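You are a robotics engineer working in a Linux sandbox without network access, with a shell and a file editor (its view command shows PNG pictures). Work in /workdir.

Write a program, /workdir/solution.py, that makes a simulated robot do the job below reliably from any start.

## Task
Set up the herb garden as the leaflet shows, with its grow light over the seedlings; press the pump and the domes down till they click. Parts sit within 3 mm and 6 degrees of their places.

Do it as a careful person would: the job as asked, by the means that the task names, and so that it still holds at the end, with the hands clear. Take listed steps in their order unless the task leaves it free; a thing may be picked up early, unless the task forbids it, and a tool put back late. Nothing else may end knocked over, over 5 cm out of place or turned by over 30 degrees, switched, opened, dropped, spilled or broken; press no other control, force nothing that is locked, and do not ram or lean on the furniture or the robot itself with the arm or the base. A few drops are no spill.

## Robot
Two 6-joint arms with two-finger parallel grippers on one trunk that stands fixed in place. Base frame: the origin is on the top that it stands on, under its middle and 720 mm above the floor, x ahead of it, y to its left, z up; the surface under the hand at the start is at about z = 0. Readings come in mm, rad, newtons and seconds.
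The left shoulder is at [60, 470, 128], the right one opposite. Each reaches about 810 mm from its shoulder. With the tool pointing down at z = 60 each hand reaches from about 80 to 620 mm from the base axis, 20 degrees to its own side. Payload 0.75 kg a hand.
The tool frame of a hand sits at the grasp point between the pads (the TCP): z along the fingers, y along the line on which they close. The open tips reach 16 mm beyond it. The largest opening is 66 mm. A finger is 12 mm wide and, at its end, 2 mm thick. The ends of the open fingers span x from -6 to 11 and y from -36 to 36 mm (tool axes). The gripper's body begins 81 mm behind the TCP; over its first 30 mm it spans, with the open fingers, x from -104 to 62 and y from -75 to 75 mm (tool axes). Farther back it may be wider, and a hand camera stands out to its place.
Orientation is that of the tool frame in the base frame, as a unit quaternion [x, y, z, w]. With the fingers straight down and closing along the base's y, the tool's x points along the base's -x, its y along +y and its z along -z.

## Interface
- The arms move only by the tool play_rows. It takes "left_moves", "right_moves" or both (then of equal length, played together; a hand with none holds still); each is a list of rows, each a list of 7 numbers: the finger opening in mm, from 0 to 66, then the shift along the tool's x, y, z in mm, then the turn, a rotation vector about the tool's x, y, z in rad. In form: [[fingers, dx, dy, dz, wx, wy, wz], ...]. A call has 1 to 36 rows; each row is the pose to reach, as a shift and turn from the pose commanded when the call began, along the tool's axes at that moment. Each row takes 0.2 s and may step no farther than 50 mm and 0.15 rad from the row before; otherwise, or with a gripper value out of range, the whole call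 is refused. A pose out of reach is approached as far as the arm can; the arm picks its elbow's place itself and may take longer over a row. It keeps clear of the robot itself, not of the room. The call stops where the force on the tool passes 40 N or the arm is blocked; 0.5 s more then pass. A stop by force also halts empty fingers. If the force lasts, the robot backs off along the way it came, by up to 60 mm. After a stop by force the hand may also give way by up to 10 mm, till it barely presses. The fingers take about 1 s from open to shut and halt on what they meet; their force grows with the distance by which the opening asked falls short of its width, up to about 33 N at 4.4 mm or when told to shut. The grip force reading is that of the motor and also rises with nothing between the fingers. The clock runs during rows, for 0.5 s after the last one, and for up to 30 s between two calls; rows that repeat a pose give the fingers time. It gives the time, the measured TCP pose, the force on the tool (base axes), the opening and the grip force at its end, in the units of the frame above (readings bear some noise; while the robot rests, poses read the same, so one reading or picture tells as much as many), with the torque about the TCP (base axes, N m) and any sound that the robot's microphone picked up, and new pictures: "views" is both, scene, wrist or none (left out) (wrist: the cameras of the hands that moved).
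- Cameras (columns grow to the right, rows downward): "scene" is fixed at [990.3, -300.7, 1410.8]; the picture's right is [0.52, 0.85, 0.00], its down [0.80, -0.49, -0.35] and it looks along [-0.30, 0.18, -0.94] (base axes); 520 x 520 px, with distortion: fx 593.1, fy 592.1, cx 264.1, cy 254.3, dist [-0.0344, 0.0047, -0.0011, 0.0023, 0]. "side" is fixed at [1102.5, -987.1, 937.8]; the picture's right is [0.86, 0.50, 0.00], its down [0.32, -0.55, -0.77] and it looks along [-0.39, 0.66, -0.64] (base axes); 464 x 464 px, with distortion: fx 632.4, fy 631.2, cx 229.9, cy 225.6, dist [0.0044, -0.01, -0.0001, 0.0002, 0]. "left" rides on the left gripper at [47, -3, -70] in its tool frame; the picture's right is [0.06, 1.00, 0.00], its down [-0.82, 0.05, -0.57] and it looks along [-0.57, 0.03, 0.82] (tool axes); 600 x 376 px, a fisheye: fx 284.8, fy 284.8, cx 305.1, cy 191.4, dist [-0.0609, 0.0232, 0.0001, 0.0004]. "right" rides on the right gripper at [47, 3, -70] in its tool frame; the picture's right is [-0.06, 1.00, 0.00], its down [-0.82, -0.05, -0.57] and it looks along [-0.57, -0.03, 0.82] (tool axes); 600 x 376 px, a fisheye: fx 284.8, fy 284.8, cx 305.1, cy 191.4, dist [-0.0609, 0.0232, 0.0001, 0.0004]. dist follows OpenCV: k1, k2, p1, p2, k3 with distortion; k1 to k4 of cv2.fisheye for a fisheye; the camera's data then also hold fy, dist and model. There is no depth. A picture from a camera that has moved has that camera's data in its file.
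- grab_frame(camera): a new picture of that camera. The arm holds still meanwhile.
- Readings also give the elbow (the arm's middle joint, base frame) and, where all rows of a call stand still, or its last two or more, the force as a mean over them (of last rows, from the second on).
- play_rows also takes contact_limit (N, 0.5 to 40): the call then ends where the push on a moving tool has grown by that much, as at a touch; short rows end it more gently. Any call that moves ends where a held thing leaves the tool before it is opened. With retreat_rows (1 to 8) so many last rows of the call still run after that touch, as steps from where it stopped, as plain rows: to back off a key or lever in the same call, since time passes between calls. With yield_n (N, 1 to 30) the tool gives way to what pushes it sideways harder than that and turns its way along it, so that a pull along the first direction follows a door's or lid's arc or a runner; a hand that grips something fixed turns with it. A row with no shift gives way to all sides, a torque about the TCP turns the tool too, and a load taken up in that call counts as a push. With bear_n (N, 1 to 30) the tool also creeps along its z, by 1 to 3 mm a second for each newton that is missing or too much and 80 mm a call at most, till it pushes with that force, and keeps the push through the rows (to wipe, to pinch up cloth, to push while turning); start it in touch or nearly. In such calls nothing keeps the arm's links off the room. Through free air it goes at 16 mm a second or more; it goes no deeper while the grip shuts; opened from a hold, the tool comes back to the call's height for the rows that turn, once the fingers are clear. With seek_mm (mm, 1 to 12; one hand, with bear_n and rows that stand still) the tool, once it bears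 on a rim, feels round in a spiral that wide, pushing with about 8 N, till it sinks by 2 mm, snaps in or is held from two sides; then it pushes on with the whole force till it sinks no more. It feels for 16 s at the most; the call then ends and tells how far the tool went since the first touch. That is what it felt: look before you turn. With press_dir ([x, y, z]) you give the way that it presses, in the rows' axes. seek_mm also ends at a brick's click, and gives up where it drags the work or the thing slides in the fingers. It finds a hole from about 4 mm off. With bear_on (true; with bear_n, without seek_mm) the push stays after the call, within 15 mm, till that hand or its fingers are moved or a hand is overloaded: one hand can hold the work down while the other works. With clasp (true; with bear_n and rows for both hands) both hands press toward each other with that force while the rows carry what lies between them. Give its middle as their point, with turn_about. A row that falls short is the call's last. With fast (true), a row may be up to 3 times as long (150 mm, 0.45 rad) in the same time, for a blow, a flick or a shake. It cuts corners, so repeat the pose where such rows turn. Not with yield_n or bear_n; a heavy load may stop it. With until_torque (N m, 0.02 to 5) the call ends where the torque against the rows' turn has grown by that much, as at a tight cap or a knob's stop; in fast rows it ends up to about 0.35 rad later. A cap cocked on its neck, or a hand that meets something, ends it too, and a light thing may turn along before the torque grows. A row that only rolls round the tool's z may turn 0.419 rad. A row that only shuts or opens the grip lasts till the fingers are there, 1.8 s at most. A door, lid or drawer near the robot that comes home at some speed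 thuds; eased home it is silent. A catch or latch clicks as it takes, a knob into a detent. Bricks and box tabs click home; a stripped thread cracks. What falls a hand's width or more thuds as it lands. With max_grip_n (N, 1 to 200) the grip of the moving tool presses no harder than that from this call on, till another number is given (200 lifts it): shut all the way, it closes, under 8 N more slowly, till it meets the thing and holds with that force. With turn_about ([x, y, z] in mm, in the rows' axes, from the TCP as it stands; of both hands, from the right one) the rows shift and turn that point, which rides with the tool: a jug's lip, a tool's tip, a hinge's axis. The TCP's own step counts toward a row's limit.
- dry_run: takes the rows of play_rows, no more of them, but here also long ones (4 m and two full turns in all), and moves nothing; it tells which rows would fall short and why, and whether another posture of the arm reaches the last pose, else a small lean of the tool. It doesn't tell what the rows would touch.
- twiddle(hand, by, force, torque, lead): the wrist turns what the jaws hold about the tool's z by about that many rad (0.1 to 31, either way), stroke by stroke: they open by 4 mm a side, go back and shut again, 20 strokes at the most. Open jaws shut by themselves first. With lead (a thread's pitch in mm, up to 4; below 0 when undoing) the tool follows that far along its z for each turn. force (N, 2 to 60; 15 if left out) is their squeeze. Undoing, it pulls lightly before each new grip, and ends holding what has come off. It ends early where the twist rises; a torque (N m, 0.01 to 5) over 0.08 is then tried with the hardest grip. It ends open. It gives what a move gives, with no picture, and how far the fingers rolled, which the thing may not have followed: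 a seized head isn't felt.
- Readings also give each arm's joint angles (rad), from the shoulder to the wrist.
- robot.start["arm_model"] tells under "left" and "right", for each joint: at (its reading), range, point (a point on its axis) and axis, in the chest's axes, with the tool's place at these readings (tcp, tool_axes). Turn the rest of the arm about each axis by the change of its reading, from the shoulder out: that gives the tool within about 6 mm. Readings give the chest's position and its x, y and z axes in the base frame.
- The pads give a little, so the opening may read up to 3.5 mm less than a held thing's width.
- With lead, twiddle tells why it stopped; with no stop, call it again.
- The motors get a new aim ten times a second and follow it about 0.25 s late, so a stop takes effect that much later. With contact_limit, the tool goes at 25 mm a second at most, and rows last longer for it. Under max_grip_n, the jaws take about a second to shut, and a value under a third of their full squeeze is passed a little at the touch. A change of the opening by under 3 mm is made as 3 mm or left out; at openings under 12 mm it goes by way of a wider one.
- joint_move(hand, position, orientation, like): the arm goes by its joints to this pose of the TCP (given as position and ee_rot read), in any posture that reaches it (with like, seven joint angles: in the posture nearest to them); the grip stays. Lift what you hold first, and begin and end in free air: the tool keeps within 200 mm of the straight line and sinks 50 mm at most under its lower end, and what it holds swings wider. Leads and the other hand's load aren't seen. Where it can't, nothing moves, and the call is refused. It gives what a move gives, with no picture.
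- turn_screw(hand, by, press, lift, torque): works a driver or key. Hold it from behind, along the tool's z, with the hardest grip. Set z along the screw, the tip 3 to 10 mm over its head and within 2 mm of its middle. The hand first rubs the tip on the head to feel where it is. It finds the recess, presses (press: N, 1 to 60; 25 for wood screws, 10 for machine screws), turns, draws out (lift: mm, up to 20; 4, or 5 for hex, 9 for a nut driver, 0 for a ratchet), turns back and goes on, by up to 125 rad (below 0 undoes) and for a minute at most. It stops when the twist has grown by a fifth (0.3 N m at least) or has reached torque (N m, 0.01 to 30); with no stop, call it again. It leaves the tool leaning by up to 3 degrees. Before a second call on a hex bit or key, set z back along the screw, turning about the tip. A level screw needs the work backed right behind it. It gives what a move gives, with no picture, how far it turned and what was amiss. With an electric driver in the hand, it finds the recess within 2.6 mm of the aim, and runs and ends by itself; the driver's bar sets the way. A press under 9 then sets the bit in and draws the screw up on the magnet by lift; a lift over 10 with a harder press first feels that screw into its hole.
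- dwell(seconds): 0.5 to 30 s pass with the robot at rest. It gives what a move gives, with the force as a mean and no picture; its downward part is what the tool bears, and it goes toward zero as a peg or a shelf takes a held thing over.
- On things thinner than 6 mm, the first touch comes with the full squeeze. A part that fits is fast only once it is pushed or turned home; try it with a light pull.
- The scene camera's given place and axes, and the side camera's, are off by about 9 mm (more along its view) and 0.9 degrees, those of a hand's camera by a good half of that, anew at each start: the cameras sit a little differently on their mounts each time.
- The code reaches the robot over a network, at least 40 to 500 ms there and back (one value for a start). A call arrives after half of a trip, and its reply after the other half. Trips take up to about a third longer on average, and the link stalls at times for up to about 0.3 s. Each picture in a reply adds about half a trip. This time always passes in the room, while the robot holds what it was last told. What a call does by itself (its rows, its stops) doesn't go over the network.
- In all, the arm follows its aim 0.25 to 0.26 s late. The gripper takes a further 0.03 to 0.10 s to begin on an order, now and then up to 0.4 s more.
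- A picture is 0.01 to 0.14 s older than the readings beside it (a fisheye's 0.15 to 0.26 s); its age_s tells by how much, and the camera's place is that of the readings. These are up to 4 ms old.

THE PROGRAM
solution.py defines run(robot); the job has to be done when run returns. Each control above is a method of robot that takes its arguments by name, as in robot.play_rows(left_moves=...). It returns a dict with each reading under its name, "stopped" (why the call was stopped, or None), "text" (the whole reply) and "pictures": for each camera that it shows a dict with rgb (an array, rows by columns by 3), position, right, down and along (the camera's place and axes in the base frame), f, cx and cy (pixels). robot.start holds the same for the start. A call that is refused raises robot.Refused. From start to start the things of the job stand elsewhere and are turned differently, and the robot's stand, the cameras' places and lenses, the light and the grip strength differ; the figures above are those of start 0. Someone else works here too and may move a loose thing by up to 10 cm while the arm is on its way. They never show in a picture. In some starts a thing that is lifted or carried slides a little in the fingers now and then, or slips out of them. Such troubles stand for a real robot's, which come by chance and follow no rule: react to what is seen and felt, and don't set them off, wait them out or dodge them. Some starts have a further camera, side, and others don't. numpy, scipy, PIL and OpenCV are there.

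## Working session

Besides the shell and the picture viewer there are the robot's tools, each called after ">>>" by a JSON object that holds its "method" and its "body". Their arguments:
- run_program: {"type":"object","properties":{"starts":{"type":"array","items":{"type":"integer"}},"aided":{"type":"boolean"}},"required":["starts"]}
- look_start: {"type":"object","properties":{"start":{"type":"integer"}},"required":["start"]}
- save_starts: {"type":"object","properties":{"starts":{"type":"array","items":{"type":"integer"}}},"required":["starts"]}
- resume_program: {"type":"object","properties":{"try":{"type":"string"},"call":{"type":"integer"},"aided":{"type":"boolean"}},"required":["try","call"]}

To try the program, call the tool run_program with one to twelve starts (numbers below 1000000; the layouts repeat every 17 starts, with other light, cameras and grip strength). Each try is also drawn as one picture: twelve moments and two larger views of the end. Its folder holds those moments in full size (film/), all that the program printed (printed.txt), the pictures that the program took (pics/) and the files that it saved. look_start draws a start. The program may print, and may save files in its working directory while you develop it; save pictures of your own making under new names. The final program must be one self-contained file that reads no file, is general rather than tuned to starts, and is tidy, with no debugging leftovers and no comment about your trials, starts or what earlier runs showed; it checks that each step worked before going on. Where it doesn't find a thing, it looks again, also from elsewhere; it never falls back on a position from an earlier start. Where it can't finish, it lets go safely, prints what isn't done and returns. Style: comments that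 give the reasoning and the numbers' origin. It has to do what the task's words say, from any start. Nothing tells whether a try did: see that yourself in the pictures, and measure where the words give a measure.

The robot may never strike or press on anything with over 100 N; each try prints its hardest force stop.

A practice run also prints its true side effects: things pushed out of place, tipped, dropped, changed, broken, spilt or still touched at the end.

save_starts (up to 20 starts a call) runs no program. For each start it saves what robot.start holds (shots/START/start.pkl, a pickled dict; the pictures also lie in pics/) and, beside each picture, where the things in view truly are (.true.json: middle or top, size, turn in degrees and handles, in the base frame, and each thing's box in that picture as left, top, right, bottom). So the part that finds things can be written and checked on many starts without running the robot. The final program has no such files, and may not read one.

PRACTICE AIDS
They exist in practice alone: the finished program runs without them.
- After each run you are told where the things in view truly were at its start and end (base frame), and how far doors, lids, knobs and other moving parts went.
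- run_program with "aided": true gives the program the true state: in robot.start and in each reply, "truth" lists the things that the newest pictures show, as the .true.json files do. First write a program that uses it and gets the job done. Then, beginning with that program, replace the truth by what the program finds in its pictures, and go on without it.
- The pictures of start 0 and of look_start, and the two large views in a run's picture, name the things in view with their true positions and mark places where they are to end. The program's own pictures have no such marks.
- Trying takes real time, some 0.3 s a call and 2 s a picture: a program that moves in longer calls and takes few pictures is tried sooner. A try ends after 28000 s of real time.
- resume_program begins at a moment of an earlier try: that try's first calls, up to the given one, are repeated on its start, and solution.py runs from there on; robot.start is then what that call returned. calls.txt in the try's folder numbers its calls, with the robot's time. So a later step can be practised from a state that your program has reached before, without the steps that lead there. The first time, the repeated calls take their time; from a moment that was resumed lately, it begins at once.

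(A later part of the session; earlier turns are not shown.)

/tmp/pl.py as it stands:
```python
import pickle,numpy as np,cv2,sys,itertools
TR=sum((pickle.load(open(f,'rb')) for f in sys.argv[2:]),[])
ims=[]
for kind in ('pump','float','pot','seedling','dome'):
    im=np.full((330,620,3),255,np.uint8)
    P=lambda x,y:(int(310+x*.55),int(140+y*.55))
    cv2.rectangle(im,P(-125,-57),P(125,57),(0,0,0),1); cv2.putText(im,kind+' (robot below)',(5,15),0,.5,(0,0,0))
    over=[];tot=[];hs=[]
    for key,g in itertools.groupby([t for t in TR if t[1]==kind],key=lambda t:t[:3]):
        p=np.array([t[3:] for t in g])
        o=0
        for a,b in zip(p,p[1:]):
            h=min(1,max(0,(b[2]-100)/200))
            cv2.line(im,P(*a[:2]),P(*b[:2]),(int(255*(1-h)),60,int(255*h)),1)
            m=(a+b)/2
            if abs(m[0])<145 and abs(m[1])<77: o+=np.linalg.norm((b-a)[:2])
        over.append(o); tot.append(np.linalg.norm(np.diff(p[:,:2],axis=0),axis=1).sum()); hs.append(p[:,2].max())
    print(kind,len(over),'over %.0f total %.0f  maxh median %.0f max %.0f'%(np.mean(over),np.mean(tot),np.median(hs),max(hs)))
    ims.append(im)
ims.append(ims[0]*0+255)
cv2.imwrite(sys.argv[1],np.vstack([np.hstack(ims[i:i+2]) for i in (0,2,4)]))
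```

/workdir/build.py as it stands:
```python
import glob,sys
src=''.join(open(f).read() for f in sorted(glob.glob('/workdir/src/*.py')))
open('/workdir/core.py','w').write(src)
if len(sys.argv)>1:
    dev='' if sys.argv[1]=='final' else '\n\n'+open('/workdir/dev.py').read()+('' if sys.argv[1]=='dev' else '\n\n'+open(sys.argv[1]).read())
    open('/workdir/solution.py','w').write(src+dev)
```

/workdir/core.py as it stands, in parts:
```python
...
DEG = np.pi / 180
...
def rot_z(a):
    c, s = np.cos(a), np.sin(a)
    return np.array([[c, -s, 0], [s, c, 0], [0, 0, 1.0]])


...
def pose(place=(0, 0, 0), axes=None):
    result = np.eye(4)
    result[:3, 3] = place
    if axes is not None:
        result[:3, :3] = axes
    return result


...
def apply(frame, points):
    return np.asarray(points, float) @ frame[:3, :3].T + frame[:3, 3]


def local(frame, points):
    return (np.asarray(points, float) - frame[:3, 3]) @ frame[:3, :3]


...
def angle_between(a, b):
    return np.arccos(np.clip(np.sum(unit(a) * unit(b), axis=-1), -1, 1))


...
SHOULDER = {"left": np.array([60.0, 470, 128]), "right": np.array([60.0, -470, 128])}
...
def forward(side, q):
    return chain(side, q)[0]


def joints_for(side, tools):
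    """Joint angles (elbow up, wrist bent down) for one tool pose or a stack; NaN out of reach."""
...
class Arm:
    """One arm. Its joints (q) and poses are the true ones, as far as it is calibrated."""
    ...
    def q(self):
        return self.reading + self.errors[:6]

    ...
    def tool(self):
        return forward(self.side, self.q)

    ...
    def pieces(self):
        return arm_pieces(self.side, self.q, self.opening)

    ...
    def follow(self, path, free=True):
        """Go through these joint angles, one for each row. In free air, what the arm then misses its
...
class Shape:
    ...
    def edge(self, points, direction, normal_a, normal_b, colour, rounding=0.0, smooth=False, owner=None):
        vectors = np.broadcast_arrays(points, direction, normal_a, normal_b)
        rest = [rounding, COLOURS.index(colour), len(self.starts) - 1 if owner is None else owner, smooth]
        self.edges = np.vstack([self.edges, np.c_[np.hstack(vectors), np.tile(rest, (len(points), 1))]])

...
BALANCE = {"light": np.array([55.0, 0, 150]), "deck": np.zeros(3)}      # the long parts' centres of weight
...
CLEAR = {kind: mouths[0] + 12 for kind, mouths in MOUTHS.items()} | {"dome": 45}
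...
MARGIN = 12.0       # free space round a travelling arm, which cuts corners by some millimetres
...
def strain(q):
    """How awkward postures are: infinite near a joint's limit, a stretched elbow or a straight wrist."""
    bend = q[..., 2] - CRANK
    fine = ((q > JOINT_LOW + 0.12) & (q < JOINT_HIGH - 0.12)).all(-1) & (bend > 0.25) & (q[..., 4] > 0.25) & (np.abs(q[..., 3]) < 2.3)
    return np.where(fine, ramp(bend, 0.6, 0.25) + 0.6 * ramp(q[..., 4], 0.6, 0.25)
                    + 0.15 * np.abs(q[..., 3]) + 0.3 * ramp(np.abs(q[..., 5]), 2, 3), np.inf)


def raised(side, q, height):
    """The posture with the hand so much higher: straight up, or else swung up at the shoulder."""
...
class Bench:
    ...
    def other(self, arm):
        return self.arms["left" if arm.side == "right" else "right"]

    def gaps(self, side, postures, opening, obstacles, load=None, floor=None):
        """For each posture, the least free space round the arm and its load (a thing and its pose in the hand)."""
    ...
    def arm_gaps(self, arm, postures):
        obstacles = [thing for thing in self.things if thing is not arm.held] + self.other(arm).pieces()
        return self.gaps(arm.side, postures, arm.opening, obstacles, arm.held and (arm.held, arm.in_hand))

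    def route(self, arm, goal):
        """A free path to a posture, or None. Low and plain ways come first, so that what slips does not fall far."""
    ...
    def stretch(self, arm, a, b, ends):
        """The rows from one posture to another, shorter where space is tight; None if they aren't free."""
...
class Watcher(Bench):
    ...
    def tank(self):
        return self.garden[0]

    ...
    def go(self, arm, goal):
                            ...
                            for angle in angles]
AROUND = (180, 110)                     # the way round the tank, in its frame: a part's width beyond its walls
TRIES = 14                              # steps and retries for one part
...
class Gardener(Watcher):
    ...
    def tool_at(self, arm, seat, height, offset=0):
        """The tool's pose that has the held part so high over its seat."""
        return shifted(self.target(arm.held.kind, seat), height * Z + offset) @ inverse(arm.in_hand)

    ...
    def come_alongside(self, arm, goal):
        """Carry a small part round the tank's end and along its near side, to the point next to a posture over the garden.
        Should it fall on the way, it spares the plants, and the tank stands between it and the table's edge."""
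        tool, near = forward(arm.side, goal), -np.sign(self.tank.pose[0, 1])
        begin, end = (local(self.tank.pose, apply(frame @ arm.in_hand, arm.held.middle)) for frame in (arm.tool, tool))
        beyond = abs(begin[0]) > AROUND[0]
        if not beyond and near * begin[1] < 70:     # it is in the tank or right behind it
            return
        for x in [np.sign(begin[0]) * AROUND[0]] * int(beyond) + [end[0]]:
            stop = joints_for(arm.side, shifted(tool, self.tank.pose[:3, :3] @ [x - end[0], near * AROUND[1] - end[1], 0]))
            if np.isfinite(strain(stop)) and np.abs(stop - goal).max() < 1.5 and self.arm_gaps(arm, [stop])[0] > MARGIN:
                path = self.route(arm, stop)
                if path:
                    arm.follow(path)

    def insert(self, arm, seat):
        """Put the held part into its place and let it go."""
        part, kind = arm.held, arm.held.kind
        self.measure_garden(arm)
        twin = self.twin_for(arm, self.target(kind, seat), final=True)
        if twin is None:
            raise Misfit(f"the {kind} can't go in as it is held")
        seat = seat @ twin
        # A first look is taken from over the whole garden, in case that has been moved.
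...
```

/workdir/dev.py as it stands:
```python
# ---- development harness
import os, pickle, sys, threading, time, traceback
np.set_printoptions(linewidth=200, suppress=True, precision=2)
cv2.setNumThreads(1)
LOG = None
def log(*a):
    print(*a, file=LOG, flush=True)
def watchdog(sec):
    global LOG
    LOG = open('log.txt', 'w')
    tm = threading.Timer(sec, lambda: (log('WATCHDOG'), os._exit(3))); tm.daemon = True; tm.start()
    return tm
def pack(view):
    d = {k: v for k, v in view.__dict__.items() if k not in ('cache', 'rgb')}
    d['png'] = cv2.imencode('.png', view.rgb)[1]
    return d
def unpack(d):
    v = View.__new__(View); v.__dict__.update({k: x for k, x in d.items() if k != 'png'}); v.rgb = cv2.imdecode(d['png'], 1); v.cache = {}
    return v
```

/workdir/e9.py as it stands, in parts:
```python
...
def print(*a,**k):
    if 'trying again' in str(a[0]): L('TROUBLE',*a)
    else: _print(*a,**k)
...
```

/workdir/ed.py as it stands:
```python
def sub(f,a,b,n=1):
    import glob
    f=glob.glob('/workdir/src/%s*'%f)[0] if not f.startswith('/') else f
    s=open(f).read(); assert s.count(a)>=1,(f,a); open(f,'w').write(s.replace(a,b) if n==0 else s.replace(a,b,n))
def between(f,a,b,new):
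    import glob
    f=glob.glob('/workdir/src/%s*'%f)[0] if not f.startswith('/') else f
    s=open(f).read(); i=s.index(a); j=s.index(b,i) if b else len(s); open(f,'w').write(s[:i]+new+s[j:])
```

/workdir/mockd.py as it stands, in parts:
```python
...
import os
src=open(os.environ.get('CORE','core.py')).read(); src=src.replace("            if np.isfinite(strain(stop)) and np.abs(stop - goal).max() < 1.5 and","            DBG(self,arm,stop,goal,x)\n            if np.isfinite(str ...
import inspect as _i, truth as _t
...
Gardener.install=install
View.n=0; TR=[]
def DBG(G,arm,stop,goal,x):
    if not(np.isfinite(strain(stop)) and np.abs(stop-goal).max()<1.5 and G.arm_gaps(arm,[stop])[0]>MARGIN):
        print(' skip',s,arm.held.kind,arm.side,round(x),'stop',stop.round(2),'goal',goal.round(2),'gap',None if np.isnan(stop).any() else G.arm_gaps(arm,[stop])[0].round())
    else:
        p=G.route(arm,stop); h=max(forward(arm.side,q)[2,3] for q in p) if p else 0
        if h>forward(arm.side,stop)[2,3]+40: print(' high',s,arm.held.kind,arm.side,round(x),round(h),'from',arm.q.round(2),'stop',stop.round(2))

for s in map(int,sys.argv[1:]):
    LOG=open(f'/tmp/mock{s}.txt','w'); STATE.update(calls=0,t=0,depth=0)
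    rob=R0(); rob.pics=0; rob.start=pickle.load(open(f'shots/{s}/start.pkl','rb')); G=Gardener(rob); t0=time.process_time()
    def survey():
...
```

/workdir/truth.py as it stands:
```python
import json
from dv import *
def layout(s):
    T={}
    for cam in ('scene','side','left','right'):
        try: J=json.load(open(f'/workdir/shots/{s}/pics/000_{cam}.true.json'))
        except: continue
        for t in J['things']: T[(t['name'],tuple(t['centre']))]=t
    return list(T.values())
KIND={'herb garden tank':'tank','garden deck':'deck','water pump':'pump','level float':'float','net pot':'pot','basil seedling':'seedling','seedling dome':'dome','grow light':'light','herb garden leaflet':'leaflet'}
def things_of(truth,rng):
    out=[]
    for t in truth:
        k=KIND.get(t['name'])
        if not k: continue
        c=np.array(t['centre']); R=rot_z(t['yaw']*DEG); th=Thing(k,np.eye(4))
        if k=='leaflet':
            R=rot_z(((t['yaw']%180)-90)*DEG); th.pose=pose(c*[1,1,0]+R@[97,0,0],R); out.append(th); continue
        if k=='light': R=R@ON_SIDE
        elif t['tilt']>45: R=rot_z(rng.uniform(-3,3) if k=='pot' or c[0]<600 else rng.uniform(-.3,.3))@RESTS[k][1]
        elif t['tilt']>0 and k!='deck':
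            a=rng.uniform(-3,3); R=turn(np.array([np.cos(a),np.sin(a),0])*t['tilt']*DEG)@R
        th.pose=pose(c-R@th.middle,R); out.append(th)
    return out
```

```bash
cd /workdir && cat > /tmp/e.py <<'EOF'
from ed import *
between('90', '''        for x in [np.sign(begin[0])''', '''    def insert(self''', '''        for x in [np.sign(begin[0]) * AROUND] * int(beyond) + [end[0]]:
            for y, share in itertools.product((110, 90), (1, 0)):       # the hand swings with the arm, or keeps its heading
                place = tool[:3, 3] + self.tank.pose[:3, :3] @ [x - end[0], near * y - end[1], 0]
                headings = [np.arctan2(*(point - SHOULDER[arm.side])[1::-1]) for point in (tool[:3, 3], place)]
                stop = joints_for(arm.side, pose(place, rot_z(share * (headings[1] - headings[0])) @ tool[:3, :3]))
                path = (np.isfinite(strain(stop)) and np.abs(stop - goal).max() < 1.5 and self.arm_gaps(arm, [stop])[0] > MARGIN / 2
                        and self.route(arm, stop))
                if path:
                    arm.follow(path)
                    break

''')
sub('90','abs(begin[0]) > AROUND[0]','abs(begin[0]) > AROUND')
sub('90','''AROUND = (180, 110)                     # the way round the tank, in its frame: a part's width beyond its walls''','''AROUND = 180.0                          # a part passes the tank's end this far from its middle''')
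EOF
./py /tmp/e.py; python3 build.py; cat > /tmp/mk2.py <<'EOF'
s=open('/workdir/mockt.py').read()
s=s.replace("exec(src);","""src=src.replace("                    arm.follow(path)\\n                    break\\n","                    arm.follow(path)\\n                    break\\n            else: print(' skip',s,arm.held.kind,arm.side,round(x),'lean',round(angle_between(tool[:3,2],-Z)/DEG))\\n"); exec(src);""")
s=s.replace("View.n=0; TR=[]","""View.n=0; TR=[]
_fol=Arm.follow
def fol(A,path,free=True):
    if A.held and A.held.kind not in BALANCE:
        hs=[apply(forward(A.side,q)@A.in_hand,A.held.middle)[2] for q in [A.q,*path]]
        if max(hs)>max(hs[0],hs[-1])+50:
            fr=[f.name+':%d'%f.lineno for f in traceback.extract_stack()[-5:-1] if f.name not in 'g']
            print(' high',s,A.held.kind,A.side,np.round([hs[0],max(hs),hs[-1]]),fr,A.q.round(1),path[-1].round(1),'gaps',G.arm_gaps(A,[A.q,path[-1]]).round())
    _fol(A,path,free)
Arm.follow=fol
""")
open('/workdir/mockd.py','w').write(s)
EOF
python3 /tmp/mk2.py; (OUT=/tmp/trA.pkl timeout 560 python3 mockd.py 0 2 4 6 8 10 12 14 16 > /tmp/mA.txt 2>&1 &) ; OUT=/tmp/trB.pkl timeout 560 python3 mockd.py 1 3 5 7 9 11 13 15 > /tmp/mB.txt 2>&1; sleep 50; grep -hv "done in 14" /tmp/mA.txt /tmp/mB.txt;  python3 /tmp/pl.py /tmp/tr.png /tmp/trA.pkl /tmp/trB.pkl
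```

```text
 high 0 float right [153. 301. 153.] ['install:2476', 'insert:2313', 'go:1777'] [0.9 0.4 1.4 0.8 0.7 2.1] [0.8 0.8 0.7 0.6 0.9 2.4] gaps [15. 13.]
 high 0 float right [153. 223.  93.] ['install:2476', 'insert:2316', 'go:1777'] [0.8 0.8 0.7 0.6 0.9 2.4] [0.8 0.8 0.9 0.7 0.8 2.2] gaps [13.  8.]
 high 0 pump right [142. 242. 142.] ['install:2476', 'insert:2313', 'go:1777'] [ 0.9  0.4  1.3  0.2  1.2 -1. ] [ 0.8  0.8  0.7  0.2  1.4 -0.9] gaps [17. 17.]
 high 0 seedling left [ 45. 264. 164.] ['install:2476', 'insert:2312', 'come_alongside:2296'] [-0.2  1.   0.6 -0.2  1.3 -0.3] [-1.3  0.2  2.3  1.8  1.4 -2.5] gaps [18. 17.]
 skip 0 seedling left -68 lean 90
 high 0 seedling left [164. 355. 164.] ['install:2476', 'insert:2313', 'go:1777'] [-1.3  0.2  2.3  1.8  1.4 -2.5] [-1.2  0.9  0.9  1.7  1.  -1.9] gaps [17. 14.]
 high 0 dome left [ 60. 224. 164.] ['install:2476', 'insert:2313', 'go:1777'] [-0.2  0.9  0.9 -1.1  1.2 -1.4] [-1.   0.7  0.9  0.4  0.7  2.6] gaps [17. 15.]
 high 2 float right [ 85. 178.  78.] ['install:2470', 'set_down:2115', 'go:1777'] [ 0.3  0.6  0.9  0.   1.3 -0.1] [ 0.9  0.3  1.4  0.   1.1 -0.2] gaps [25. 18.]
 high 2 pump right [ 44. 241.  41.] ['install:2470', 'set_down:2115', 'go:1777'] [0.5 0.4 1.6 0.1 0.7 2.2] [0.9 0.6 1.4 0.1 1.2 2. ] gaps [11.  7.]
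 high 2 pump right [ 41. 289. 142.] ['install:2476', 'insert:2312', 'come_alongside:2296'] [ 1.   0.4  1.8 -0.5  0.6  1. ] [ 0.8  0.5  1.2  0.4  1.1 -1. ] gaps [13. 14.]
 high 2 pump right [142. 314. 142.] ['install:2476', 'insert:2313', 'go:1777'] [ 0.8  0.5  1.2  0.4  1.1 -1. ] [ 0.7  0.8  0.6  0.4  1.3 -0.8] gaps [14.  7.]
 high 2 pump right [142. 202.  40.] ['install:2476', 'insert:2316', 'go:1777'] [ 0.7  0.8  0.6  0.4  1.3 -0.8] [ 0.7  0.8  0.9  0.4  1.  -1. ] gaps [7. 7.]
 high 2 pot right [154. 277. 154.] ['install:2476', 'insert:2313', 'go:1777'] [ 0.8  0.6  1.2  0.9  0.9 -1.2] [ 0.7  0.8  0.7  0.7  1.  -1. ] gaps [9. 6.]
 high 2 pot right [154. 214. 154.] ['install:2476', 'insert:2313', 'go:1777'] [ 0.9  0.4  1.2  0.3  1.  -0.6] [ 0.7  0.7  0.7  0.3  1.2 -0.6] gaps [8. 4.]
 high 4 float right [ 86. 178.  78.] ['install:2470', 'set_down:2115', 'go:1777'] [ 0.5  0.7  0.9  0.   1.3 -0.1] [1.  0.6 1.  0.  1.3 0. ] gaps [25. 18.]
 high 4 pump right [ 50. 192.  41.] ['install:2470', 'set_down:2115', 'go:1777'] [ 0.4  0.8  0.8 -0.1  1.5  1.8] [ 1.   0.8  0.9  0.   1.3 -0.2] gaps [25. 11.]
 high 4 pot right [ 62. 204.  53.] ['install:2470', 'set_down:2115', 'go:1777'] [ 0.7  0.7  0.9  0.   1.3 -0. ] [ 1.   0.7  0.9  0.   1.3 -0. ] gaps [22. 11.]
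 skip 4 seedling left -68 lean 60
 high 6 float right [ 87. 286.  78.] ['install:2470', 'set_down:2115', 'go:1777'] [ 0.3  0.5  1.2  0.   1.2 -0.1] [ 1.   0.5  1.3  0.   1.2 -0.1] gaps [25. 12.]
 high 6 pump right [ 47. 183.  41.] ['install:2470', 'set_down:2115', 'go:1777'] [ 0.1  0.6  1.3  0.3  0.9 -0.9] [ 0.9  0.4  1.6  0.2  0.7 -0.4] gaps [23.  9.]
 high 6 pot right [ 48. 254.  50.] ['install:2470', 'set_down:2115', 'go:1777'] [0.5 0.7 1.1 0.2 0.9 0.1] [ 1.   0.4  1.6 -0.   0.7 -0.5] gaps [16. 11.]
 high 6 pot right [ 62. 153.  53.] ['install:2470', 'set_down:2115', 'go:1777'] [ 0.4  0.3  1.8  0.   0.7 -0. ] [ 1.   0.4  1.6  0.   0.8 -0.1] gaps [24. 17.]
 high 6 pot right [154. 232. 154.] ['install:2476', 'insert:2313', 'go:1777'] [0.8 0.4 1.4 0.4 1.1 2.2] [0.6 0.6 0.9 0.5 1.3 2.1] gaps [20.  8.]
 skip 6 seedling left -68 lean 90
the light doesn't sit in its place; trying again
 high 8 float right [ 84. 178.  78.] ['install:2470', 'set_down:2115', 'go:1777'] [ 0.5  0.5  1.3 -0.   0.8  0. ] [ 1.1  0.7  0.9 -0.   1.   0.1] gaps [23. 17.]
 high 8 float left [153. 213.  93.] ['install:2476', 'insert:2316', 'go:1777'] [-0.5  0.6  0.8 -0.   1.8  1.2] [-0.5  0.5  1.1 -0.   1.5  1.2] gaps [15.  8.]
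 high 8 pump right [ 47. 141.  41.] ['install:2470', 'set_down:2115', 'go:1777'] [ 0.2  0.5  1.4  0.4  1.4 -2. ] [ 1.1  0.8  0.9 -0.   1.  -0.1] gaps [23. 18.]
 high 8 pot right [ 49. 150.  50.] ['install:2470', 'set_down:2115', 'go:1777'] [0.6 0.9 0.9 0.4 1.  1.9] [ 1.1  0.7  1.1 -0.   0.7  2.7] gaps [ 6. 18.]
 high 8 seedling left [ 44. 148.  45.] ['install:2470', 'set_down:2115', 'go:1777'] [-0.4  0.9  0.8  0.3  1.2 -0.8] [-1.   0.4  1.7 -0.   0.6  0.6] gaps [17.  6.]
 skip 8 seedling left 180 lean 83
 skip 8 seedling left 0 lean 83
 high 8 seedling left [ 44. 231. 171.] ['install:2476', 'insert:2313', 'go:1777'] [-0.1  1.   0.5 -0.2  1.5  2.8] [-1.   0.3  1.9  2.   0.9  0.8] gaps [17. 25.]
 skip 8 seedling left 180 lean 90
 skip 8 seedling left 68 lean 90
 high 8 dome left [164. 510. 164.] ['install:2476', 'insert:2313', 'go:1777'] [-1.   0.3  1.2  0.1  1.2 -0.1] [-0.8  0.6  0.8  0.1  1.4 -0.1] gaps [24. 10.]
 high 10 float right [ 86. 178.  78.] ['install:2470', 'set_down:2115', 'go:1777'] [ 0.5  0.6  1.1  0.   1.1 -0. ] [ 1.   0.7  0.8  0.   1.2 -0. ] gaps [25. 18.]
 high 10 pump right [ 49. 141.  41.] ['install:2470', 'set_down:2115', 'go:1777'] [ 0.4  0.8  0.8 -0.1  1.4 -2. ] [0.9 0.8 0.9 0.1 1.3 2.1] gaps [24. 18.]
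 skip 10 pot right -180 lean 63
 high 10 seedling left [ 44. 195.  45.] ['install:2470', 'set_down:2115', 'go:1777'] [-0.2  0.9  0.8 -0.2  1.3 -0.3] [-0.9  0.6  1.2 -0.2  1.3  1.5] gaps [ 3. 14.]
 skip 12 float right -180 lean 51
 high 12 float right [153. 224.  93.] ['install:2476', 'insert:2316', 'go:1777'] [ 1.   0.8  0.6 -0.4  0.9 -2.6] [ 1.   0.8  0.8 -0.5  0.7 -2.4] gaps [15.  8.]
 high 12 seedling left [ 45. 195.  45.] ['install:2470', 'set_down:2115', 'go:1777'] [-0.2  0.8  0.8  0.   1.2 -0. ] [-1.   0.6  1.2 -0.2  1.4  2.2] gaps [18. 17.]
 high 14 float right [ 86. 178.  78.] ['install:2470', 'set_down:2115', 'go:1777'] [ 0.5  0.6  1.  -0.   1.3  0.2] [ 1.   0.6  1.1  0.   1.2 -0. ] gaps [19. 17.]
 high 14 pump right [ 45. 141.  41.] ['install:2470', 'set_down:2115', 'go:1777'] [ 0.4  0.8  0.9 -0.   1.2  0.6] [ 1.   0.8  0.9  0.1  1.4 -1. ] gaps [17. 18.]
 high 14 pot right [ 50. 152.  50.] ['install:2470', 'set_down:2115', 'go:1777'] [0.6 1.  0.6 0.3 1.3 1.7] [0.9 0.6 1.3 0.4 1.  1.5] gaps [ 7. 18.]
 high 16 seedling left [ 43. 145.  45.] ['install:2470', 'set_down:2115', 'go:1777'] [ 0.   0.9  0.8 -0.   1.3  0. ] [-1.   0.7  1.1 -0.1  1.4  2.2] gaps [15. 18.]
 high 1 float right [ 87. 178.  78.] ['install:2470', 'set_down:2115', 'go:1777'] [ 0.4  0.7  0.9  0.   1.3 -0. ] [ 1.1  0.7  0.8 -0.   1.3  0.1] gaps [25. 17.]
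 high 1 pump right [ 48. 141.  41.] ['install:2470', 'set_down:2115', 'go:1777'] [ 0.1  0.6  1.3 -0.2  1.   1.8] [ 1.1  0.8  1.   0.   1.4 -0.9] gaps [18. 18.]
 high 1 seedling left [ 45. 224. 164.] ['install:2476', 'insert:2312', 'come_alongside:2296'] [-0.1  0.9  0.7  0.   1.4 -0.1] [-1.2  0.3  2.1  1.5  1.6 -2.4] gaps [18. 25.]
 high 3 float right [ 85. 178.  78.] ['install:2470', 'set_down:2115', 'go:1777'] [ 0.5  0.7  0.9 -0.   1.2  0. ] [ 1.1  0.5  1.2 -0.   1.   0. ] gaps [18. 18.]
 high 3 float left [153. 213.  93.] ['install:2476', 'insert:2316', 'go:1777'] [-0.5  0.6  0.8 -0.   1.8  1.4] [-0.5  0.5  1.  -0.   1.5  1.4] gaps [15.  8.]
 high 3 pump right [ 48. 101.  41.] ['install:2470', 'set_down:2115', 'go:1777'] [ 0.6  0.8  1.  -0.1  1.5  1.9] [ 1.1  0.8  1.   0.   1.3 -0.1] gaps [22. 18.]
 high 3 pot right [ 62. 153.  53.] ['install:2470', 'set_down:2115', 'go:1777'] [ 0.6  0.8  0.9  0.   1.1 -0.1] [ 1.1  0.6  1.3 -0.   0.9  0. ] gaps [25. 18.]
 skip 3 seedling left 180 lean 90
 skip 3 seedling left -68 lean 90
 high 5 float right [ 86. 178.  78.] ['install:2470', 'set_down:2115', 'go:1777'] [ 0.5  0.6  1.   0.   1.1 -0. ] [ 1.   0.7  0.9  0.2  1.2 -0.6] gaps [25. 13.]
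 high 5 pump right [ 50. 141.  41.] ['install:2470', 'set_down:2115', 'go:1777'] [ 0.5  0.8  1.  -0.4  1.2  1.1] [ 1.   0.7  1.1  0.2  1.1 -0.7] gaps [25.  4.]
 high 5 pot right [ 49. 150.  50.] ['install:2470', 'set_down:2115', 'go:1777'] [0.6 1.  0.7 0.3 0.7 0.4] [ 0.9  0.6  1.5  1.   0.6 -2.1] gaps [16.  3.]
 skip 5 pot right 0 lean 45
 skip 5 seedling left -68 lean 83
 high 7 float right [ 87. 178.  78.] ['install:2470', 'set_down:2115', 'go:1777'] [ 0.5  0.5  1.2  0.   1.1 -0.1] [ 1.1  0.7  0.8 -0.   1.2  0.1] gaps [14. 17.]
 high 7 pump right [ 47. 142.  41.] ['install:2470', 'set_down:2115', 'go:1777'] [0.3 0.8 0.8 0.2 1.5 1.1] [1.1 0.9 0.7 0.1 1.3 2.6] gaps [13. 17.]
 high 7 pump left [142. 290. 142.] ['install:2476', 'insert:2313', 'go:1777'] [-0.8  0.3  1.4 -0.2  1.2 -2.5] [-0.7  0.6  1.  -0.2  1.4 -2.4] gaps [7. 3.]
 high 7 pot right [ 61. 161.  53.] ['install:2470', 'set_down:2115', 'go:1777'] [ 0.6  0.5  1.5  0.1  0.7 -0.2] [ 1.2  0.9  0.7 -0.1  1.   0.2] gaps [25. 17.]
 high 7 pot right [154. 214. 120.] ['install:2476', 'insert:2316', 'go:1777'] [ 1.   0.8  0.7 -0.   0.9  0. ] [ 1.   0.8  0.8 -0.   0.8  0. ] gaps [17. 12.]
 high 7 seedling left [ 45. 156.  45.] ['install:2470', 'set_down:2115', 'go:1777'] [-0.1  0.8  1.   0.1  1.1 -0.2] [-0.8  0.2  1.9 -0.3  0.8  0.9] gaps [18. 17.]
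 high 7 seedling left [171. 270. 171.] ['install:2476', 'insert:2313', 'go:1777'] [-0.9  0.3  1.3 -0.1  1.3  0.6] [-0.7  0.6  0.9 -0.2  1.5  0.7] gaps [8. 3.]
 high 7 seedling left [171. 317. 171.] ['install:2476', 'insert:2313', 'go:1777'] [-0.8  0.2  1.5  0.   1.4 -0. ] [-0.6  0.4  1.1  0.   1.5 -0. ] gaps [25. 16.]
 high 7 dome left [164. 357. 164.] ['install:2476', 'insert:2313', 'go:1777'] [-0.8  0.4  1.2 -0.6  1.2 -2. ] [-0.6  0.7  0.8 -0.5  1.4 -2.1] gaps [ 8. 10.]
 high 7 dome left [ 60. 289. 191.] ['install:2476', 'insert:2313', 'go:1777'] [-0.3  0.7  0.9  0.   1.2 -0.5] [-0.7  0.4  1.   0.   1.3 -0.1] gaps [17. 10.]
 high 7 dome left [191. 289. 191.] ['install:2476', 'insert:2313', 'go:1777'] [-0.8  0.2  1.4 -0.   1.5  0.3] [-0.6  0.4  1.  -0.   1.6  0.3] gaps [25. 14.]
 high 9 float right [153. 221.  93.] ['install:2476', 'insert:2316', 'go:1777'] [0.8 0.8 0.7 0.5 0.8 2.5] [0.8 0.8 0.9 0.6 0.6 2.4] gaps [15.  8.]
 high 9 pump right [143. 244.  40.] ['install:2476', 'insert:2316', 'go:1777'] [0.8 0.7 0.8 0.2 1.3 2.4] [0.8 0.9 0.8 0.2 1.3 2.4] gaps [15. 12.]
 high 9 seedling left [ 44. 198.  45.] ['install:2470', 'set_down:2115', 'go:1777'] [-0.3  0.9  0.7  0.1  1.2 -0.2] [-1.   0.7  1.1  0.1  1.6 -2.6] gaps [17. 17.]
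 high 11 float right [ 86. 178.  78.] ['install:2470', 'set_down:2115', 'go:1777'] [ 0.4  0.7  0.8  0.   1.5 -0.1] [ 1.   0.7  0.9  0.   1.4 -0. ] gaps [24. 17.]
 high 11 pump right [ 49. 141.  41.] ['install:2470', 'set_down:2115', 'go:1777'] [ 0.6  0.9  0.8 -0.1  1.5 -1.7] [1.  0.8 0.9 0.2 1.4 1.7] gaps [24. 17.]
 high 13 float right [ 85. 178.  78.] ['install:2470', 'set_down:2115', 'go:1777'] [ 0.5  0.6  1.  -0.1  1.1  0.2] [ 1.1  0.5  1.2 -0.   1.   0. ] gaps [18. 18.]
 high 13 pump right [ 49. 141.  41.] ['install:2470', 'set_down:2115', 'go:1777'] [ 0.3  0.7  1.   0.1  1.4 -1.8] [ 1.1  0.9  0.8  0.1  1.4 -0.5] gaps [25. 18.]
 skip 13 pot right -180 lean 55
 high 13 pot right [ 46. 214. 154.] ['install:2476', 'insert:2312', 'come_alongside:2296'] [ 0.2  0.5  1.5 -0.5  1.   1.4] [ 1.1  0.5  1.3 -0.3  0.4 -2.8] gaps [14. 25.]
 high 13 seedling left [ 45. 195.  45.] ['install:2470', 'set_down:2115', 'go:1777'] [-0.3  0.9  0.7  0.1  1.3 -0.5] [-0.8  0.3  1.7 -0.2  0.9  0.9] gaps [18. 17.]
 high 13 dome left [191. 420. 191.] ['install:2476', 'insert:2313', 'go:1777'] [-1.   0.3  1.2  0.3  1.2  2.4] [-0.9  0.7  0.6  0.3  1.5  2.5] gaps [25. 11.]
 skip 15 float right -180 lean 51
 high 15 float right [ 86. 213. 153.] ['install:2476', 'insert:2312', 'come_alongside:2296'] [0.  0.7 1.  0.9 1.4 1.5] [ 1.1  0.4  1.4 -0.4  0.6 -2.6] gaps [24. 25.]
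 high 15 float right [153. 225.  93.] ['install:2476', 'insert:2316', 'go:1777'] [ 1.   0.9  0.5 -0.3  0.9 -2.8] [ 1.   0.9  0.8 -0.3  0.7 -2.7] gaps [11.  9.]
pump 17 over 180 total 687  maxh median 156 max 314
float 17 over 288 total 746  maxh median 194 max 301
pot 51 over 125 total 565  maxh median 164 max 290
seedling 51 over 125 total 573  maxh median 176 max 355
dome 51 over 96 total 528  maxh median 197 max 519
```

```bash
cd /workdir && cat > /tmp/mk3.py <<'EOF'
s=open('/workdir/mockd.py').read()
s=s.replace("            print(' high',s,","""            if 'set_down' in str(fr): return _fol(A,path,free)
            way=np.linspace(A.q,path[-1],12); obs=[t for t in G.things if t is not A.held]+G.other(A).pieces()
            gs=np.array([G.gaps(A.side,way,A.opening,[t],(A.held,A.in_hand)) for t in obs]); g0=G.gaps(A.side,way,A.opening,[],(A.held,A.in_hand))
            k=gs.min(1).argmin(); noload=G.gaps(A.side,way,A.opening,[obs[k]])
            print(' high',s,A.held.kind,A.side,np.round([hs[0],max(hs),hs[-1]]),fr[-2:],obs[k].kind if gs[k].min()<g0.min() else 'base',gs[k].round().astype(int),'load' if noload.min()>gs[k].min() else 'arm')
            0 and print(' high',s,""")
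open('/workdir/mockd2.py','w').write(s)
EOF
python3 /tmp/mk3.py; (OUT=/tmp/trA.pkl timeout 560 python3 mockd2.py 0 2 6 8 12 > /tmp/mA.txt 2>&1 &) ; OUT=/tmp/trB.pkl timeout 560 python3 mockd2.py 3 7 9 13 15 > /tmp/mB.txt 2>&1; sleep 25; grep -hv "done in 14\|skip" /tmp/mA.txt /tmp/mB.txt
```

```text
 high 0 float right [153. 301. 153.] ['insert:2313', 'go:1777'] leaflet [15 18 18 14 11  8  8 10 12 13 15 13] arm
 high 0 float right [153. 223.  93.] ['insert:2316', 'go:1777'] tank [15 10  7  6  6  6  6  6  6  7  7  8] load
 high 0 pump right [142. 242. 142.] ['insert:2313', 'go:1777'] leaflet [17 20 20 17 14 11  9 11 12 14 16 17] arm
 high 0 seedling left [ 45. 264. 164.] ['insert:2312', 'come_alongside:2296'] dome [ 18   7   3   4  -3 -18 -21  -1  20  25  25  25] load
 high 0 seedling left [164. 355. 164.] ['insert:2313', 'go:1777'] leaflet [ 17  -8 -31 -26 -15  -5   3  11  18  15  16  14] arm
 high 0 dome left [ 60. 224. 164.] ['insert:2313', 'go:1777'] seedling [17  5  0  6 17 25 25 25 13 -5 -6 15] load
 high 2 pump right [ 41. 289. 142.] ['insert:2312', 'come_alongside:2296'] leaflet [13  9  9  8  6  5  4  5  7  9 12 14] arm
 high 2 pump right [142. 314. 142.] ['insert:2313', 'go:1777'] leaflet [14 13 10  8  5  3  2  3  4  5  6  7] arm
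 high 2 pump right [142. 202.  40.] ['insert:2316', 'go:1777'] leaflet [7 7 7 7 7 7 7 7 7 7 7 7] arm
 high 2 pot right [154. 277. 154.] ['insert:2313', 'go:1777'] leaflet [9 7 5 3 1 0 1 2 3 4 5 6] arm
 high 2 pot right [154. 214. 154.] ['insert:2313', 'go:1777'] leaflet [ 8 10 12 14 12  9  7  5  3  2  3  4] arm
 high 6 pot right [154. 340. 154.] ['insert:2313', 'go:1777'] leaflet [20  3  2  0 -1 -2  1  4  7  7  7  8] arm
 high 8 float left [153. 213.  93.] ['insert:2316', 'go:1777'] tank [15 10  9  9  9  9  9  9  9  9  8  8] load
 high 8 seedling left [ 45. 231. 171.] ['insert:2313', 'go:1777'] pot [18  9  6  9 18 12  2 -8 -7 10 25 25] arm
 high 12 float right [153. 221.  93.] ['insert:2316', 'go:1777'] tank [15 10  7  7  6  6  6  6  7  7  7  8] load
 high 3 float left [153. 213.  93.] ['insert:2316', 'go:1777'] tank [15 10  9  9  9  9  9  9  9  9  8  8] load
 high 3 seedling left [ 45. 224. 164.] ['insert:2313', 'go:1777'] pot [18 13 12 13 18 25  9 -2 -8  5 15 25] arm
 high 7 pump left [142. 290. 142.] ['insert:2313', 'go:1777'] leaflet [ 7  5  4  7 10  9  7  6  5  4  3  3] arm
 high 7 pot right [154. 214. 120.] ['insert:2316', 'go:1777'] hand [17 15 13 12 11 11 11 12 15 16 17 20] arm
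 high 7 seedling left [171. 270. 171.] ['insert:2313', 'go:1777'] leaflet [8 5 4 7 9 8 6 4 3 2 1 3] arm
 high 7 seedling left [171. 317. 171.] ['insert:2313', 'go:1777'] leaflet [25 25 23 20 18 15 13 11 14 17 17 16] arm
 high 7 dome left [164. 252. 164.] ['insert:2313', 'go:1777'] leaflet [10  8  6  5  4  3  2  3  5  7  9 10] arm
 high 7 dome left [191. 289. 191.] ['insert:2313', 'go:1777'] leaflet [25 25 22 19 17 14 12 12 15 17 15 14] arm
 high 9 float right [153. 222.  93.] ['insert:2316', 'go:1777'] tank [15 10  7  6  6  6  6  6  6  7  7  8] load
 high 13 pot right [ 48. 214. 154.] ['insert:2312', 'come_alongside:2296'] deck [15 20 25 25 25 25 15 -1  2 13 25 25] load
 high 13 dome left [191. 251. 191.] ['insert:2313', 'go:1777'] leaflet [25 25 17 13 16 18 17 14 11  8  8 10] arm
 high 15 float right [153. 221.  93.] ['insert:2316', 'go:1777'] tank [15 10  9  9  9  9  9  9  9  9  9  9] load
```

```bash
cd /workdir && cat > /tmp/e.py <<'EOF'
from ed import *
between('90', '''    def come_alongside''', '''    def insert(self''', '''    def stop_before(self, arm, posture, places):
        """A posture with the held part at the same height over one of these places in the tank's frame, and a plain free way
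        on to the given posture; or None. The hand swings round with the arm, or else keeps its heading."""
        tool = forward(arm.side, posture)
        for place, share in itertools.product(apply(self.tank.pose, places), (1, 0)):
            place = tool[:3, 3] + (place - apply(tool @ arm.in_hand, arm.held.middle)) * [1, 1, 0]
            headings = [np.arctan2(*(point - SHOULDER[arm.side])[1::-1]) for point in (tool[:3, 3], place)]
            stop = joints_for(arm.side, pose(place, rot_z(share * (headings[1] - headings[0])) @ tool[:3, :3]))
            if np.isfinite(strain(stop)) and np.abs(stop - posture).max() < 1.5:
                ends = list(zip((stop, posture), self.arm_gaps(arm, [stop, posture])))
                if ends[0][1] > MARGIN and self.stretch(arm, stop, posture, ends) is not None:
                    return stop
        return None

    def bring(self, arm, goal):
        """Carry the held part to a posture over the garden. A small part goes round the tank's end and along its near side,
        where there is room: should it fall, it spares the plants, and the tank stands between it and the table's edge."""
        begin, end = (local(self.tank.pose, apply(tool @ arm.in_hand, arm.held.middle)) for tool in (arm.tool, forward(arm.side, goal)))
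        way, along, near = [goal], np.sign(begin[0] - end[0]) * X, -np.sign(self.tank.pose[0, 1]) * Y
        beside = [[end * X + ahead * along + aside * near for ahead, aside in ((0, 105), (0, 90), (45, 90))]]
        corner = [[180 * along + aside * near for aside in (105, 75)]]
        if arm.held.kind not in BALANCE:
            for places in beside + corner if abs(begin[0]) > 180 else beside if begin @ near > 70 else ():
                stop = self.stop_before(arm, way[0], places)
                way = way if stop is None else [stop] + way
        for posture in way:
            self.go(arm, posture)

''')
between('90','''        above = raised(''','''        stands = self.watch''','''        self.bring(arm, raised(arm.side, joints_for(arm.side, self.tool_at(arm, seat, CLEAR[kind])), max(0, top + 15 - CLEAR[kind])))
''')
between('90','AROUND = 180','TRIES = 14','')
EOF
./py /tmp/e.py; python3 build.py; (OUT=/tmp/trA.pkl timeout 560 python3 mockd2.py 0 2 4 6 8 10 12 14 16 > /tmp/mA.txt 2>&1 &) ; OUT=/tmp/trB.pkl timeout 560 python3 mockd2.py 1 3 5 7 9 11 13 15 > /tmp/mB.txt 2>&1; sleep 50; grep -hv "done in 14" /tmp/mA.txt /tmp/mB.txt; grep -hc "done in 14" /tmp/mA.txt /tmp/mB.txt;  python3 /tmp/pl.py /tmp/tr.png /tmp/trA.pkl /tmp/trB.pkl
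```

```text
 high 0 float right [153. 223.  93.] ['insert:2320', 'go:1777'] tank [15 10  7  6  6  6  6  6  6  7  7  8] load
 high 0 dome left [ 60. 224. 164.] ['bring:2305', 'go:1777'] seedling [17  5  0  6 17 25 25 25 13 -5 -6 15] load
 high 2 pump right [ 41. 285. 142.] ['bring:2305', 'go:1777'] leaflet [13  6  0  0  4  4  1 -1 -2  1  4  7] arm
 high 2 pump right [142. 202.  40.] ['insert:2320', 'go:1777'] leaflet [7 7 7 7 7 7 7 7 7 7 7 7] arm
the light doesn't sit in its place; trying again
 high 8 float left [153. 213.  93.] ['insert:2320', 'go:1777'] tank [15 10  9  9  9  9  9  9  9  9  8  8] load
 high 8 seedling left [ 44. 231. 171.] ['bring:2305', 'go:1777'] pot [17  9  6  9 18 10  1 -8 -7  9 25 25] arm
 high 12 float right [153. 224.  93.] ['insert:2320', 'go:1777'] tank [15 10  7  7  7  7  7  7  7  7  7  8] load
 high 1 seedling left [ 45. 224. 164.] ['bring:2305', 'go:1777'] dome [ 18  13  13  16   7 -12  -5   7  24  25  25  25] load
 high 3 float left [153. 213.  93.] ['insert:2320', 'go:1777'] tank [15 10  9  9  9  9  9  9  9  9  8  8] load
 high 7 dome left [ 60. 289. 191.] ['bring:2305', 'go:1777'] leaflet [17 25 25 25 22 18 14 10 10  9  9 10] arm
 high 9 float right [153. 221.  93.] ['insert:2320', 'go:1777'] tank [15 10  7  6  6  6  6  6  6  7  7  8] load
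 high 9 pump right [143. 244.  40.] ['insert:2320', 'go:1777'] hand [15 16 14 13 10 11 12 16 16 17 20 17] arm
 high 13 pot right [ 46. 214. 154.] ['bring:2305', 'go:1777'] deck [14 19 25 25 25 25 16 -2  1 13 25 25] load
 high 15 float right [153. 225.  93.] ['insert:2320', 'go:1777'] tank [15 10  9  9  8  8  8  8  9  9  9  9] load
9
8
pump 17 over 170 total 675  maxh median 154 max 285
float 17 over 257 total 742  maxh median 194 max 294
pot 51 over 119 total 549  maxh median 162 max 266
seedling 51 over 123 total 555  maxh median 176 max 238
dome 51 over 96 total 490  maxh median 197 max 296
```

View /tmp/tr.png

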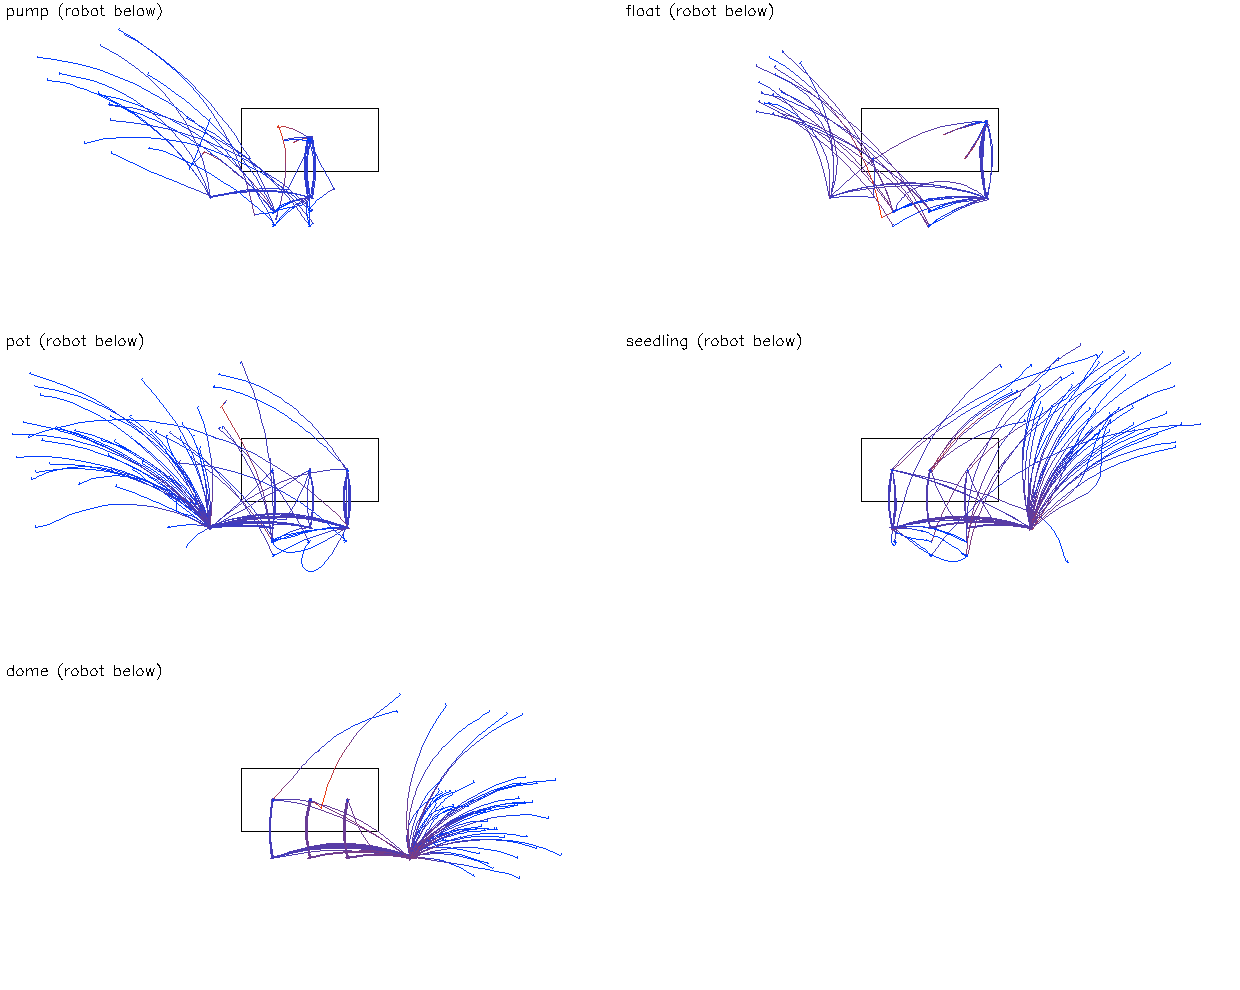

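```bash
cd /workdir && cat > /tmp/e.py <<'EOF'
from ed import *
between('90', '''        way, along, near = [goal]''', '''        for posture in way:''', '''        way, along, near = [goal], np.sign(begin[0] - end[0]) * X, -np.sign(self.tank.pose[0, 1]) * Y
        # The tank measures up to 152 by 57 mm from its middle and a part up to 28; the arm's arcs bulge by some 25 mm.
        beside = [end * X + ahead * along + aside * near for ahead, aside in ((0, 115), (0, 95), (45, 95))]
        corner = [180 * along + aside * near for aside in (115, 75)]
        if arm.held.kind not in BALANCE:
            for places in (beside, corner) if abs(begin[0]) > 180 else (beside,) if begin @ near > 70 else ():
                stop = self.stop_before(arm, way[0], places)
                way = way if stop is None else [stop] + way
''')
EOF
./py /tmp/e.py; python3 build.py; cp final_candidate_3.py /tmp/old_core.py; (CORE=/tmp/old_core.py OUT=/tmp/trO.pkl timeout 570 python3 mockt.py 0 1 2 3 4 5 6 7 8 9 10 11 12 13 14 15 16 > /tmp/mA.txt 2>&1 &) ; OUT=/tmp/trB.pkl timeout 570 python3 mockd2.py 0 1 2 3 4 5 6 7 8 9 10 11 12 13 14 15 16 > /tmp/mB.txt 2>&1; sleep 3; grep -hv "done in 14" /tmp/mA.txt /tmp/mB.txt | cut -c1-130; grep -hc "done in 14" /tmp/mA.txt /tmp/mB.txt;  python3 /tmp/pl.py /tmp/tr0.png /tmp/trO.pkl;  python3 /tmp/pl.py /tmp/tr.png /tmp/trB.pkl
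```

```text
the light doesn't sit in its place; trying again
 high 0 float right [153. 223.  93.] ['insert:2321', 'go:1777'] tank [15 10  7  6  6  6  6  6  6  7  7  8] load
 high 0 dome left [ 60. 224. 164.] ['bring:2306', 'go:1777'] seedling [17  5  0  6 17 25 25 25 13 -5 -6 15] load
 high 1 seedling left [ 45. 224. 164.] ['bring:2306', 'go:1777'] dome [ 18  13  13  16   1 -15  -4  10  25  25  25  25] load
 high 2 pump right [ 41. 351. 142.] ['bring:2306', 'go:1777'] leaflet [13  6  0  0  4  4  1 -1 -2  1  4  7] arm
 high 2 pump right [142. 202.  40.] ['insert:2321', 'go:1777'] leaflet [7 7 7 7 7 7 7 7 7 7 7 7] arm
 high 3 float left [153. 213.  93.] ['insert:2321', 'go:1777'] tank [15 10  9  9  9  9  9  9  9  9  8  8] load
 high 8 float left [153. 213.  93.] ['insert:2321', 'go:1777'] tank [15 10  9  9  9  9  9  9  9  9  8  8] load
 high 8 seedling left [ 45. 231. 171.] ['bring:2306', 'go:1777'] pot [17  8  5  8 16 10  0 -6 -7  8 25 25] arm
 high 9 float right [153. 223.  93.] ['insert:2321', 'go:1777'] tank [15 10  7  6  6  6  6  6  6  7  7  8] load
 high 12 float right [153. 221.  93.] ['insert:2321', 'go:1777'] tank [15 10  7  7  6  6  6  6  7  7  7  8] load
the light doesn't sit in its place; trying again
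 high 13 pot right [ 48. 214. 154.] ['bring:2306', 'go:1777'] deck [16 21 25 25 25 25 13 -2  3 14 25 25] load
 high 15 float right [153. 221.  93.] ['insert:2321', 'go:1777'] tank [15 10  9  9  9  9  9  9  9  9  9  9] load
17
17
pump 17 over 185 total 609  maxh median 172 max 363
float 17 over 278 total 635  maxh median 213 max 294
pot 51 over 166 total 423  maxh median 184 max 312
seedling 51 over 162 total 411  maxh median 201 max 264
dome 51 over 166 total 373  maxh median 215 max 268
pump 17 over 166 total 672  maxh median 151 max 363
float 17 over 256 total 751  maxh median 194 max 294
pot 51 over 131 total 562  maxh median 161 max 265
seedling 51 over 135 total 568  maxh median 176 max 238
dome 51 over 102 total 503  maxh median 197 max 243
```

```bash
cd /workdir && cat > /tmp/e.py <<'EOF'
from ed import *
between('90', '''    def bring(self''', '''    def insert(self''', '''    def bring(self, arm, goal):
        """Carry the held part to a posture over the garden. A dome that fell on the plants would tumble off and roll like a
        wheel; so where there is room it goes round the tank's end and along its near side, away from the table's edge."""
        way = [goal]
        if arm.held.kind == "dome":
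            begin, end = (local(self.tank.pose, apply(tool @ arm.in_hand, arm.held.middle)) for tool in (arm.tool, forward(arm.side, goal)))
            along, near = np.sign(begin[0] - end[0]) * X, -np.sign(self.tank.pose[0, 1]) * Y
            # The tank reaches up to 152 by 57 mm from its middle and a dome 27; the arm's arcs bulge by some 25 mm.
            beside = [end * X + ahead * along + aside * near for ahead, aside in ((0, 115), (0, 95), (45, 95))]
            corner = [180 * along + aside * near for aside in (115, 75)]
            for places in (beside, corner) if abs(begin[0]) > 180 else (beside,) if begin @ near > 70 else ():
                stop = self.stop_before(arm, way[0], places)
                way = way if stop is None else [stop] + way
        for posture in way:
            self.go(arm, posture)

''')
EOF
./py /tmp/e.py; python3 build.py; (OUT=/tmp/trA.pkl timeout 560 python3 mockd2.py 0 2 4 6 8 10 12 14 16 > /tmp/mA.txt 2>&1 &) ; OUT=/tmp/trB.pkl timeout 560 python3 mockd2.py 1 3 5 7 9 11 13 15 > /tmp/mB.txt 2>&1; sleep 45; grep -hv "done in 14" /tmp/mA.txt /tmp/mB.txt | grep -v "high . \(fl\|pu\|po\|se\)" | cut -c1-140; grep -hc "done in 14" /tmp/mA.txt /tmp/mB.txt;  python3 /tmp/pl.py /tmp/tr.png /tmp/trA.pkl /tmp/trB.pkl
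```

```text
 high 0 dome left [ 60. 224. 164.] ['bring:2307', 'go:1777'] seedling [17  5  0  6 17 25 25 25 13 -5 -6 15] load
the light doesn't sit in its place; trying again
 high 12 float right [153. 224.  93.] ['insert:2322', 'go:1777'] tank [15 10  7  7  7  7  7  7  7  7  7  8] load
 high 14 pot right [ 61. 214. 154.] ['bring:2307', 'go:1777'] tank [ 25  18   7  -8 -13 -10 -10  -1  19  24  25  25] load
 high 16 pot right [ 60. 214. 154.] ['bring:2307', 'go:1777'] deck [25 22 23 25 18  6 -1 -2 -2 10 25 25] load
 high 16 seedling right [ 44. 224. 164.] ['bring:2307', 'go:1777'] pot [17 13  9  8  9 13 19  8 -2 -5  3 25] load
 high 7 dome left [ 60. 289. 191.] ['bring:2307', 'go:1777'] leaflet [17 25 25 25 22 18 14 10 10  9  9 10] arm
 high 11 float left [ 78. 253. 153.] ['bring:2307', 'go:1777'] tank [17 24 25 25 13 -2 -1 15 25 25 22 15] load
 high 13 float left [ 78. 213. 153.] ['bring:2307', 'go:1777'] tank [17 24 25 25 11 -2 -1 16 25 25 22 15] load
 high 13 seedling right [ 44. 224. 164.] ['bring:2307', 'go:1777'] deck [17 20 22 24 25 25 12  3 -2  2 22 25] load
 high 15 float right [153. 225.  93.] ['insert:2322', 'go:1777'] tank [15 10  9  9  8  8  8  8  9  9  9  9] load
 high 15 pot right [ 50. 214. 154.] ['bring:2307', 'go:1777'] pot [17 11  6  4  5 -6 -5 25 25 25 25 25] load
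 high 15 seedling left [ 72. 224. 164.] ['bring:2307', 'go:1777'] pot [25 22 19 20 23 25 25 22  5 -5 11 25] load
9
8
pump 17 over 202 total 620  maxh median 172 max 303
float 17 over 283 total 634  maxh median 213 max 294
pot 51 over 166 total 423  maxh median 184 max 312
seedling 51 over 161 total 411  maxh median 201 max 264
dome 51 over 105 total 504  maxh median 197 max 296
```

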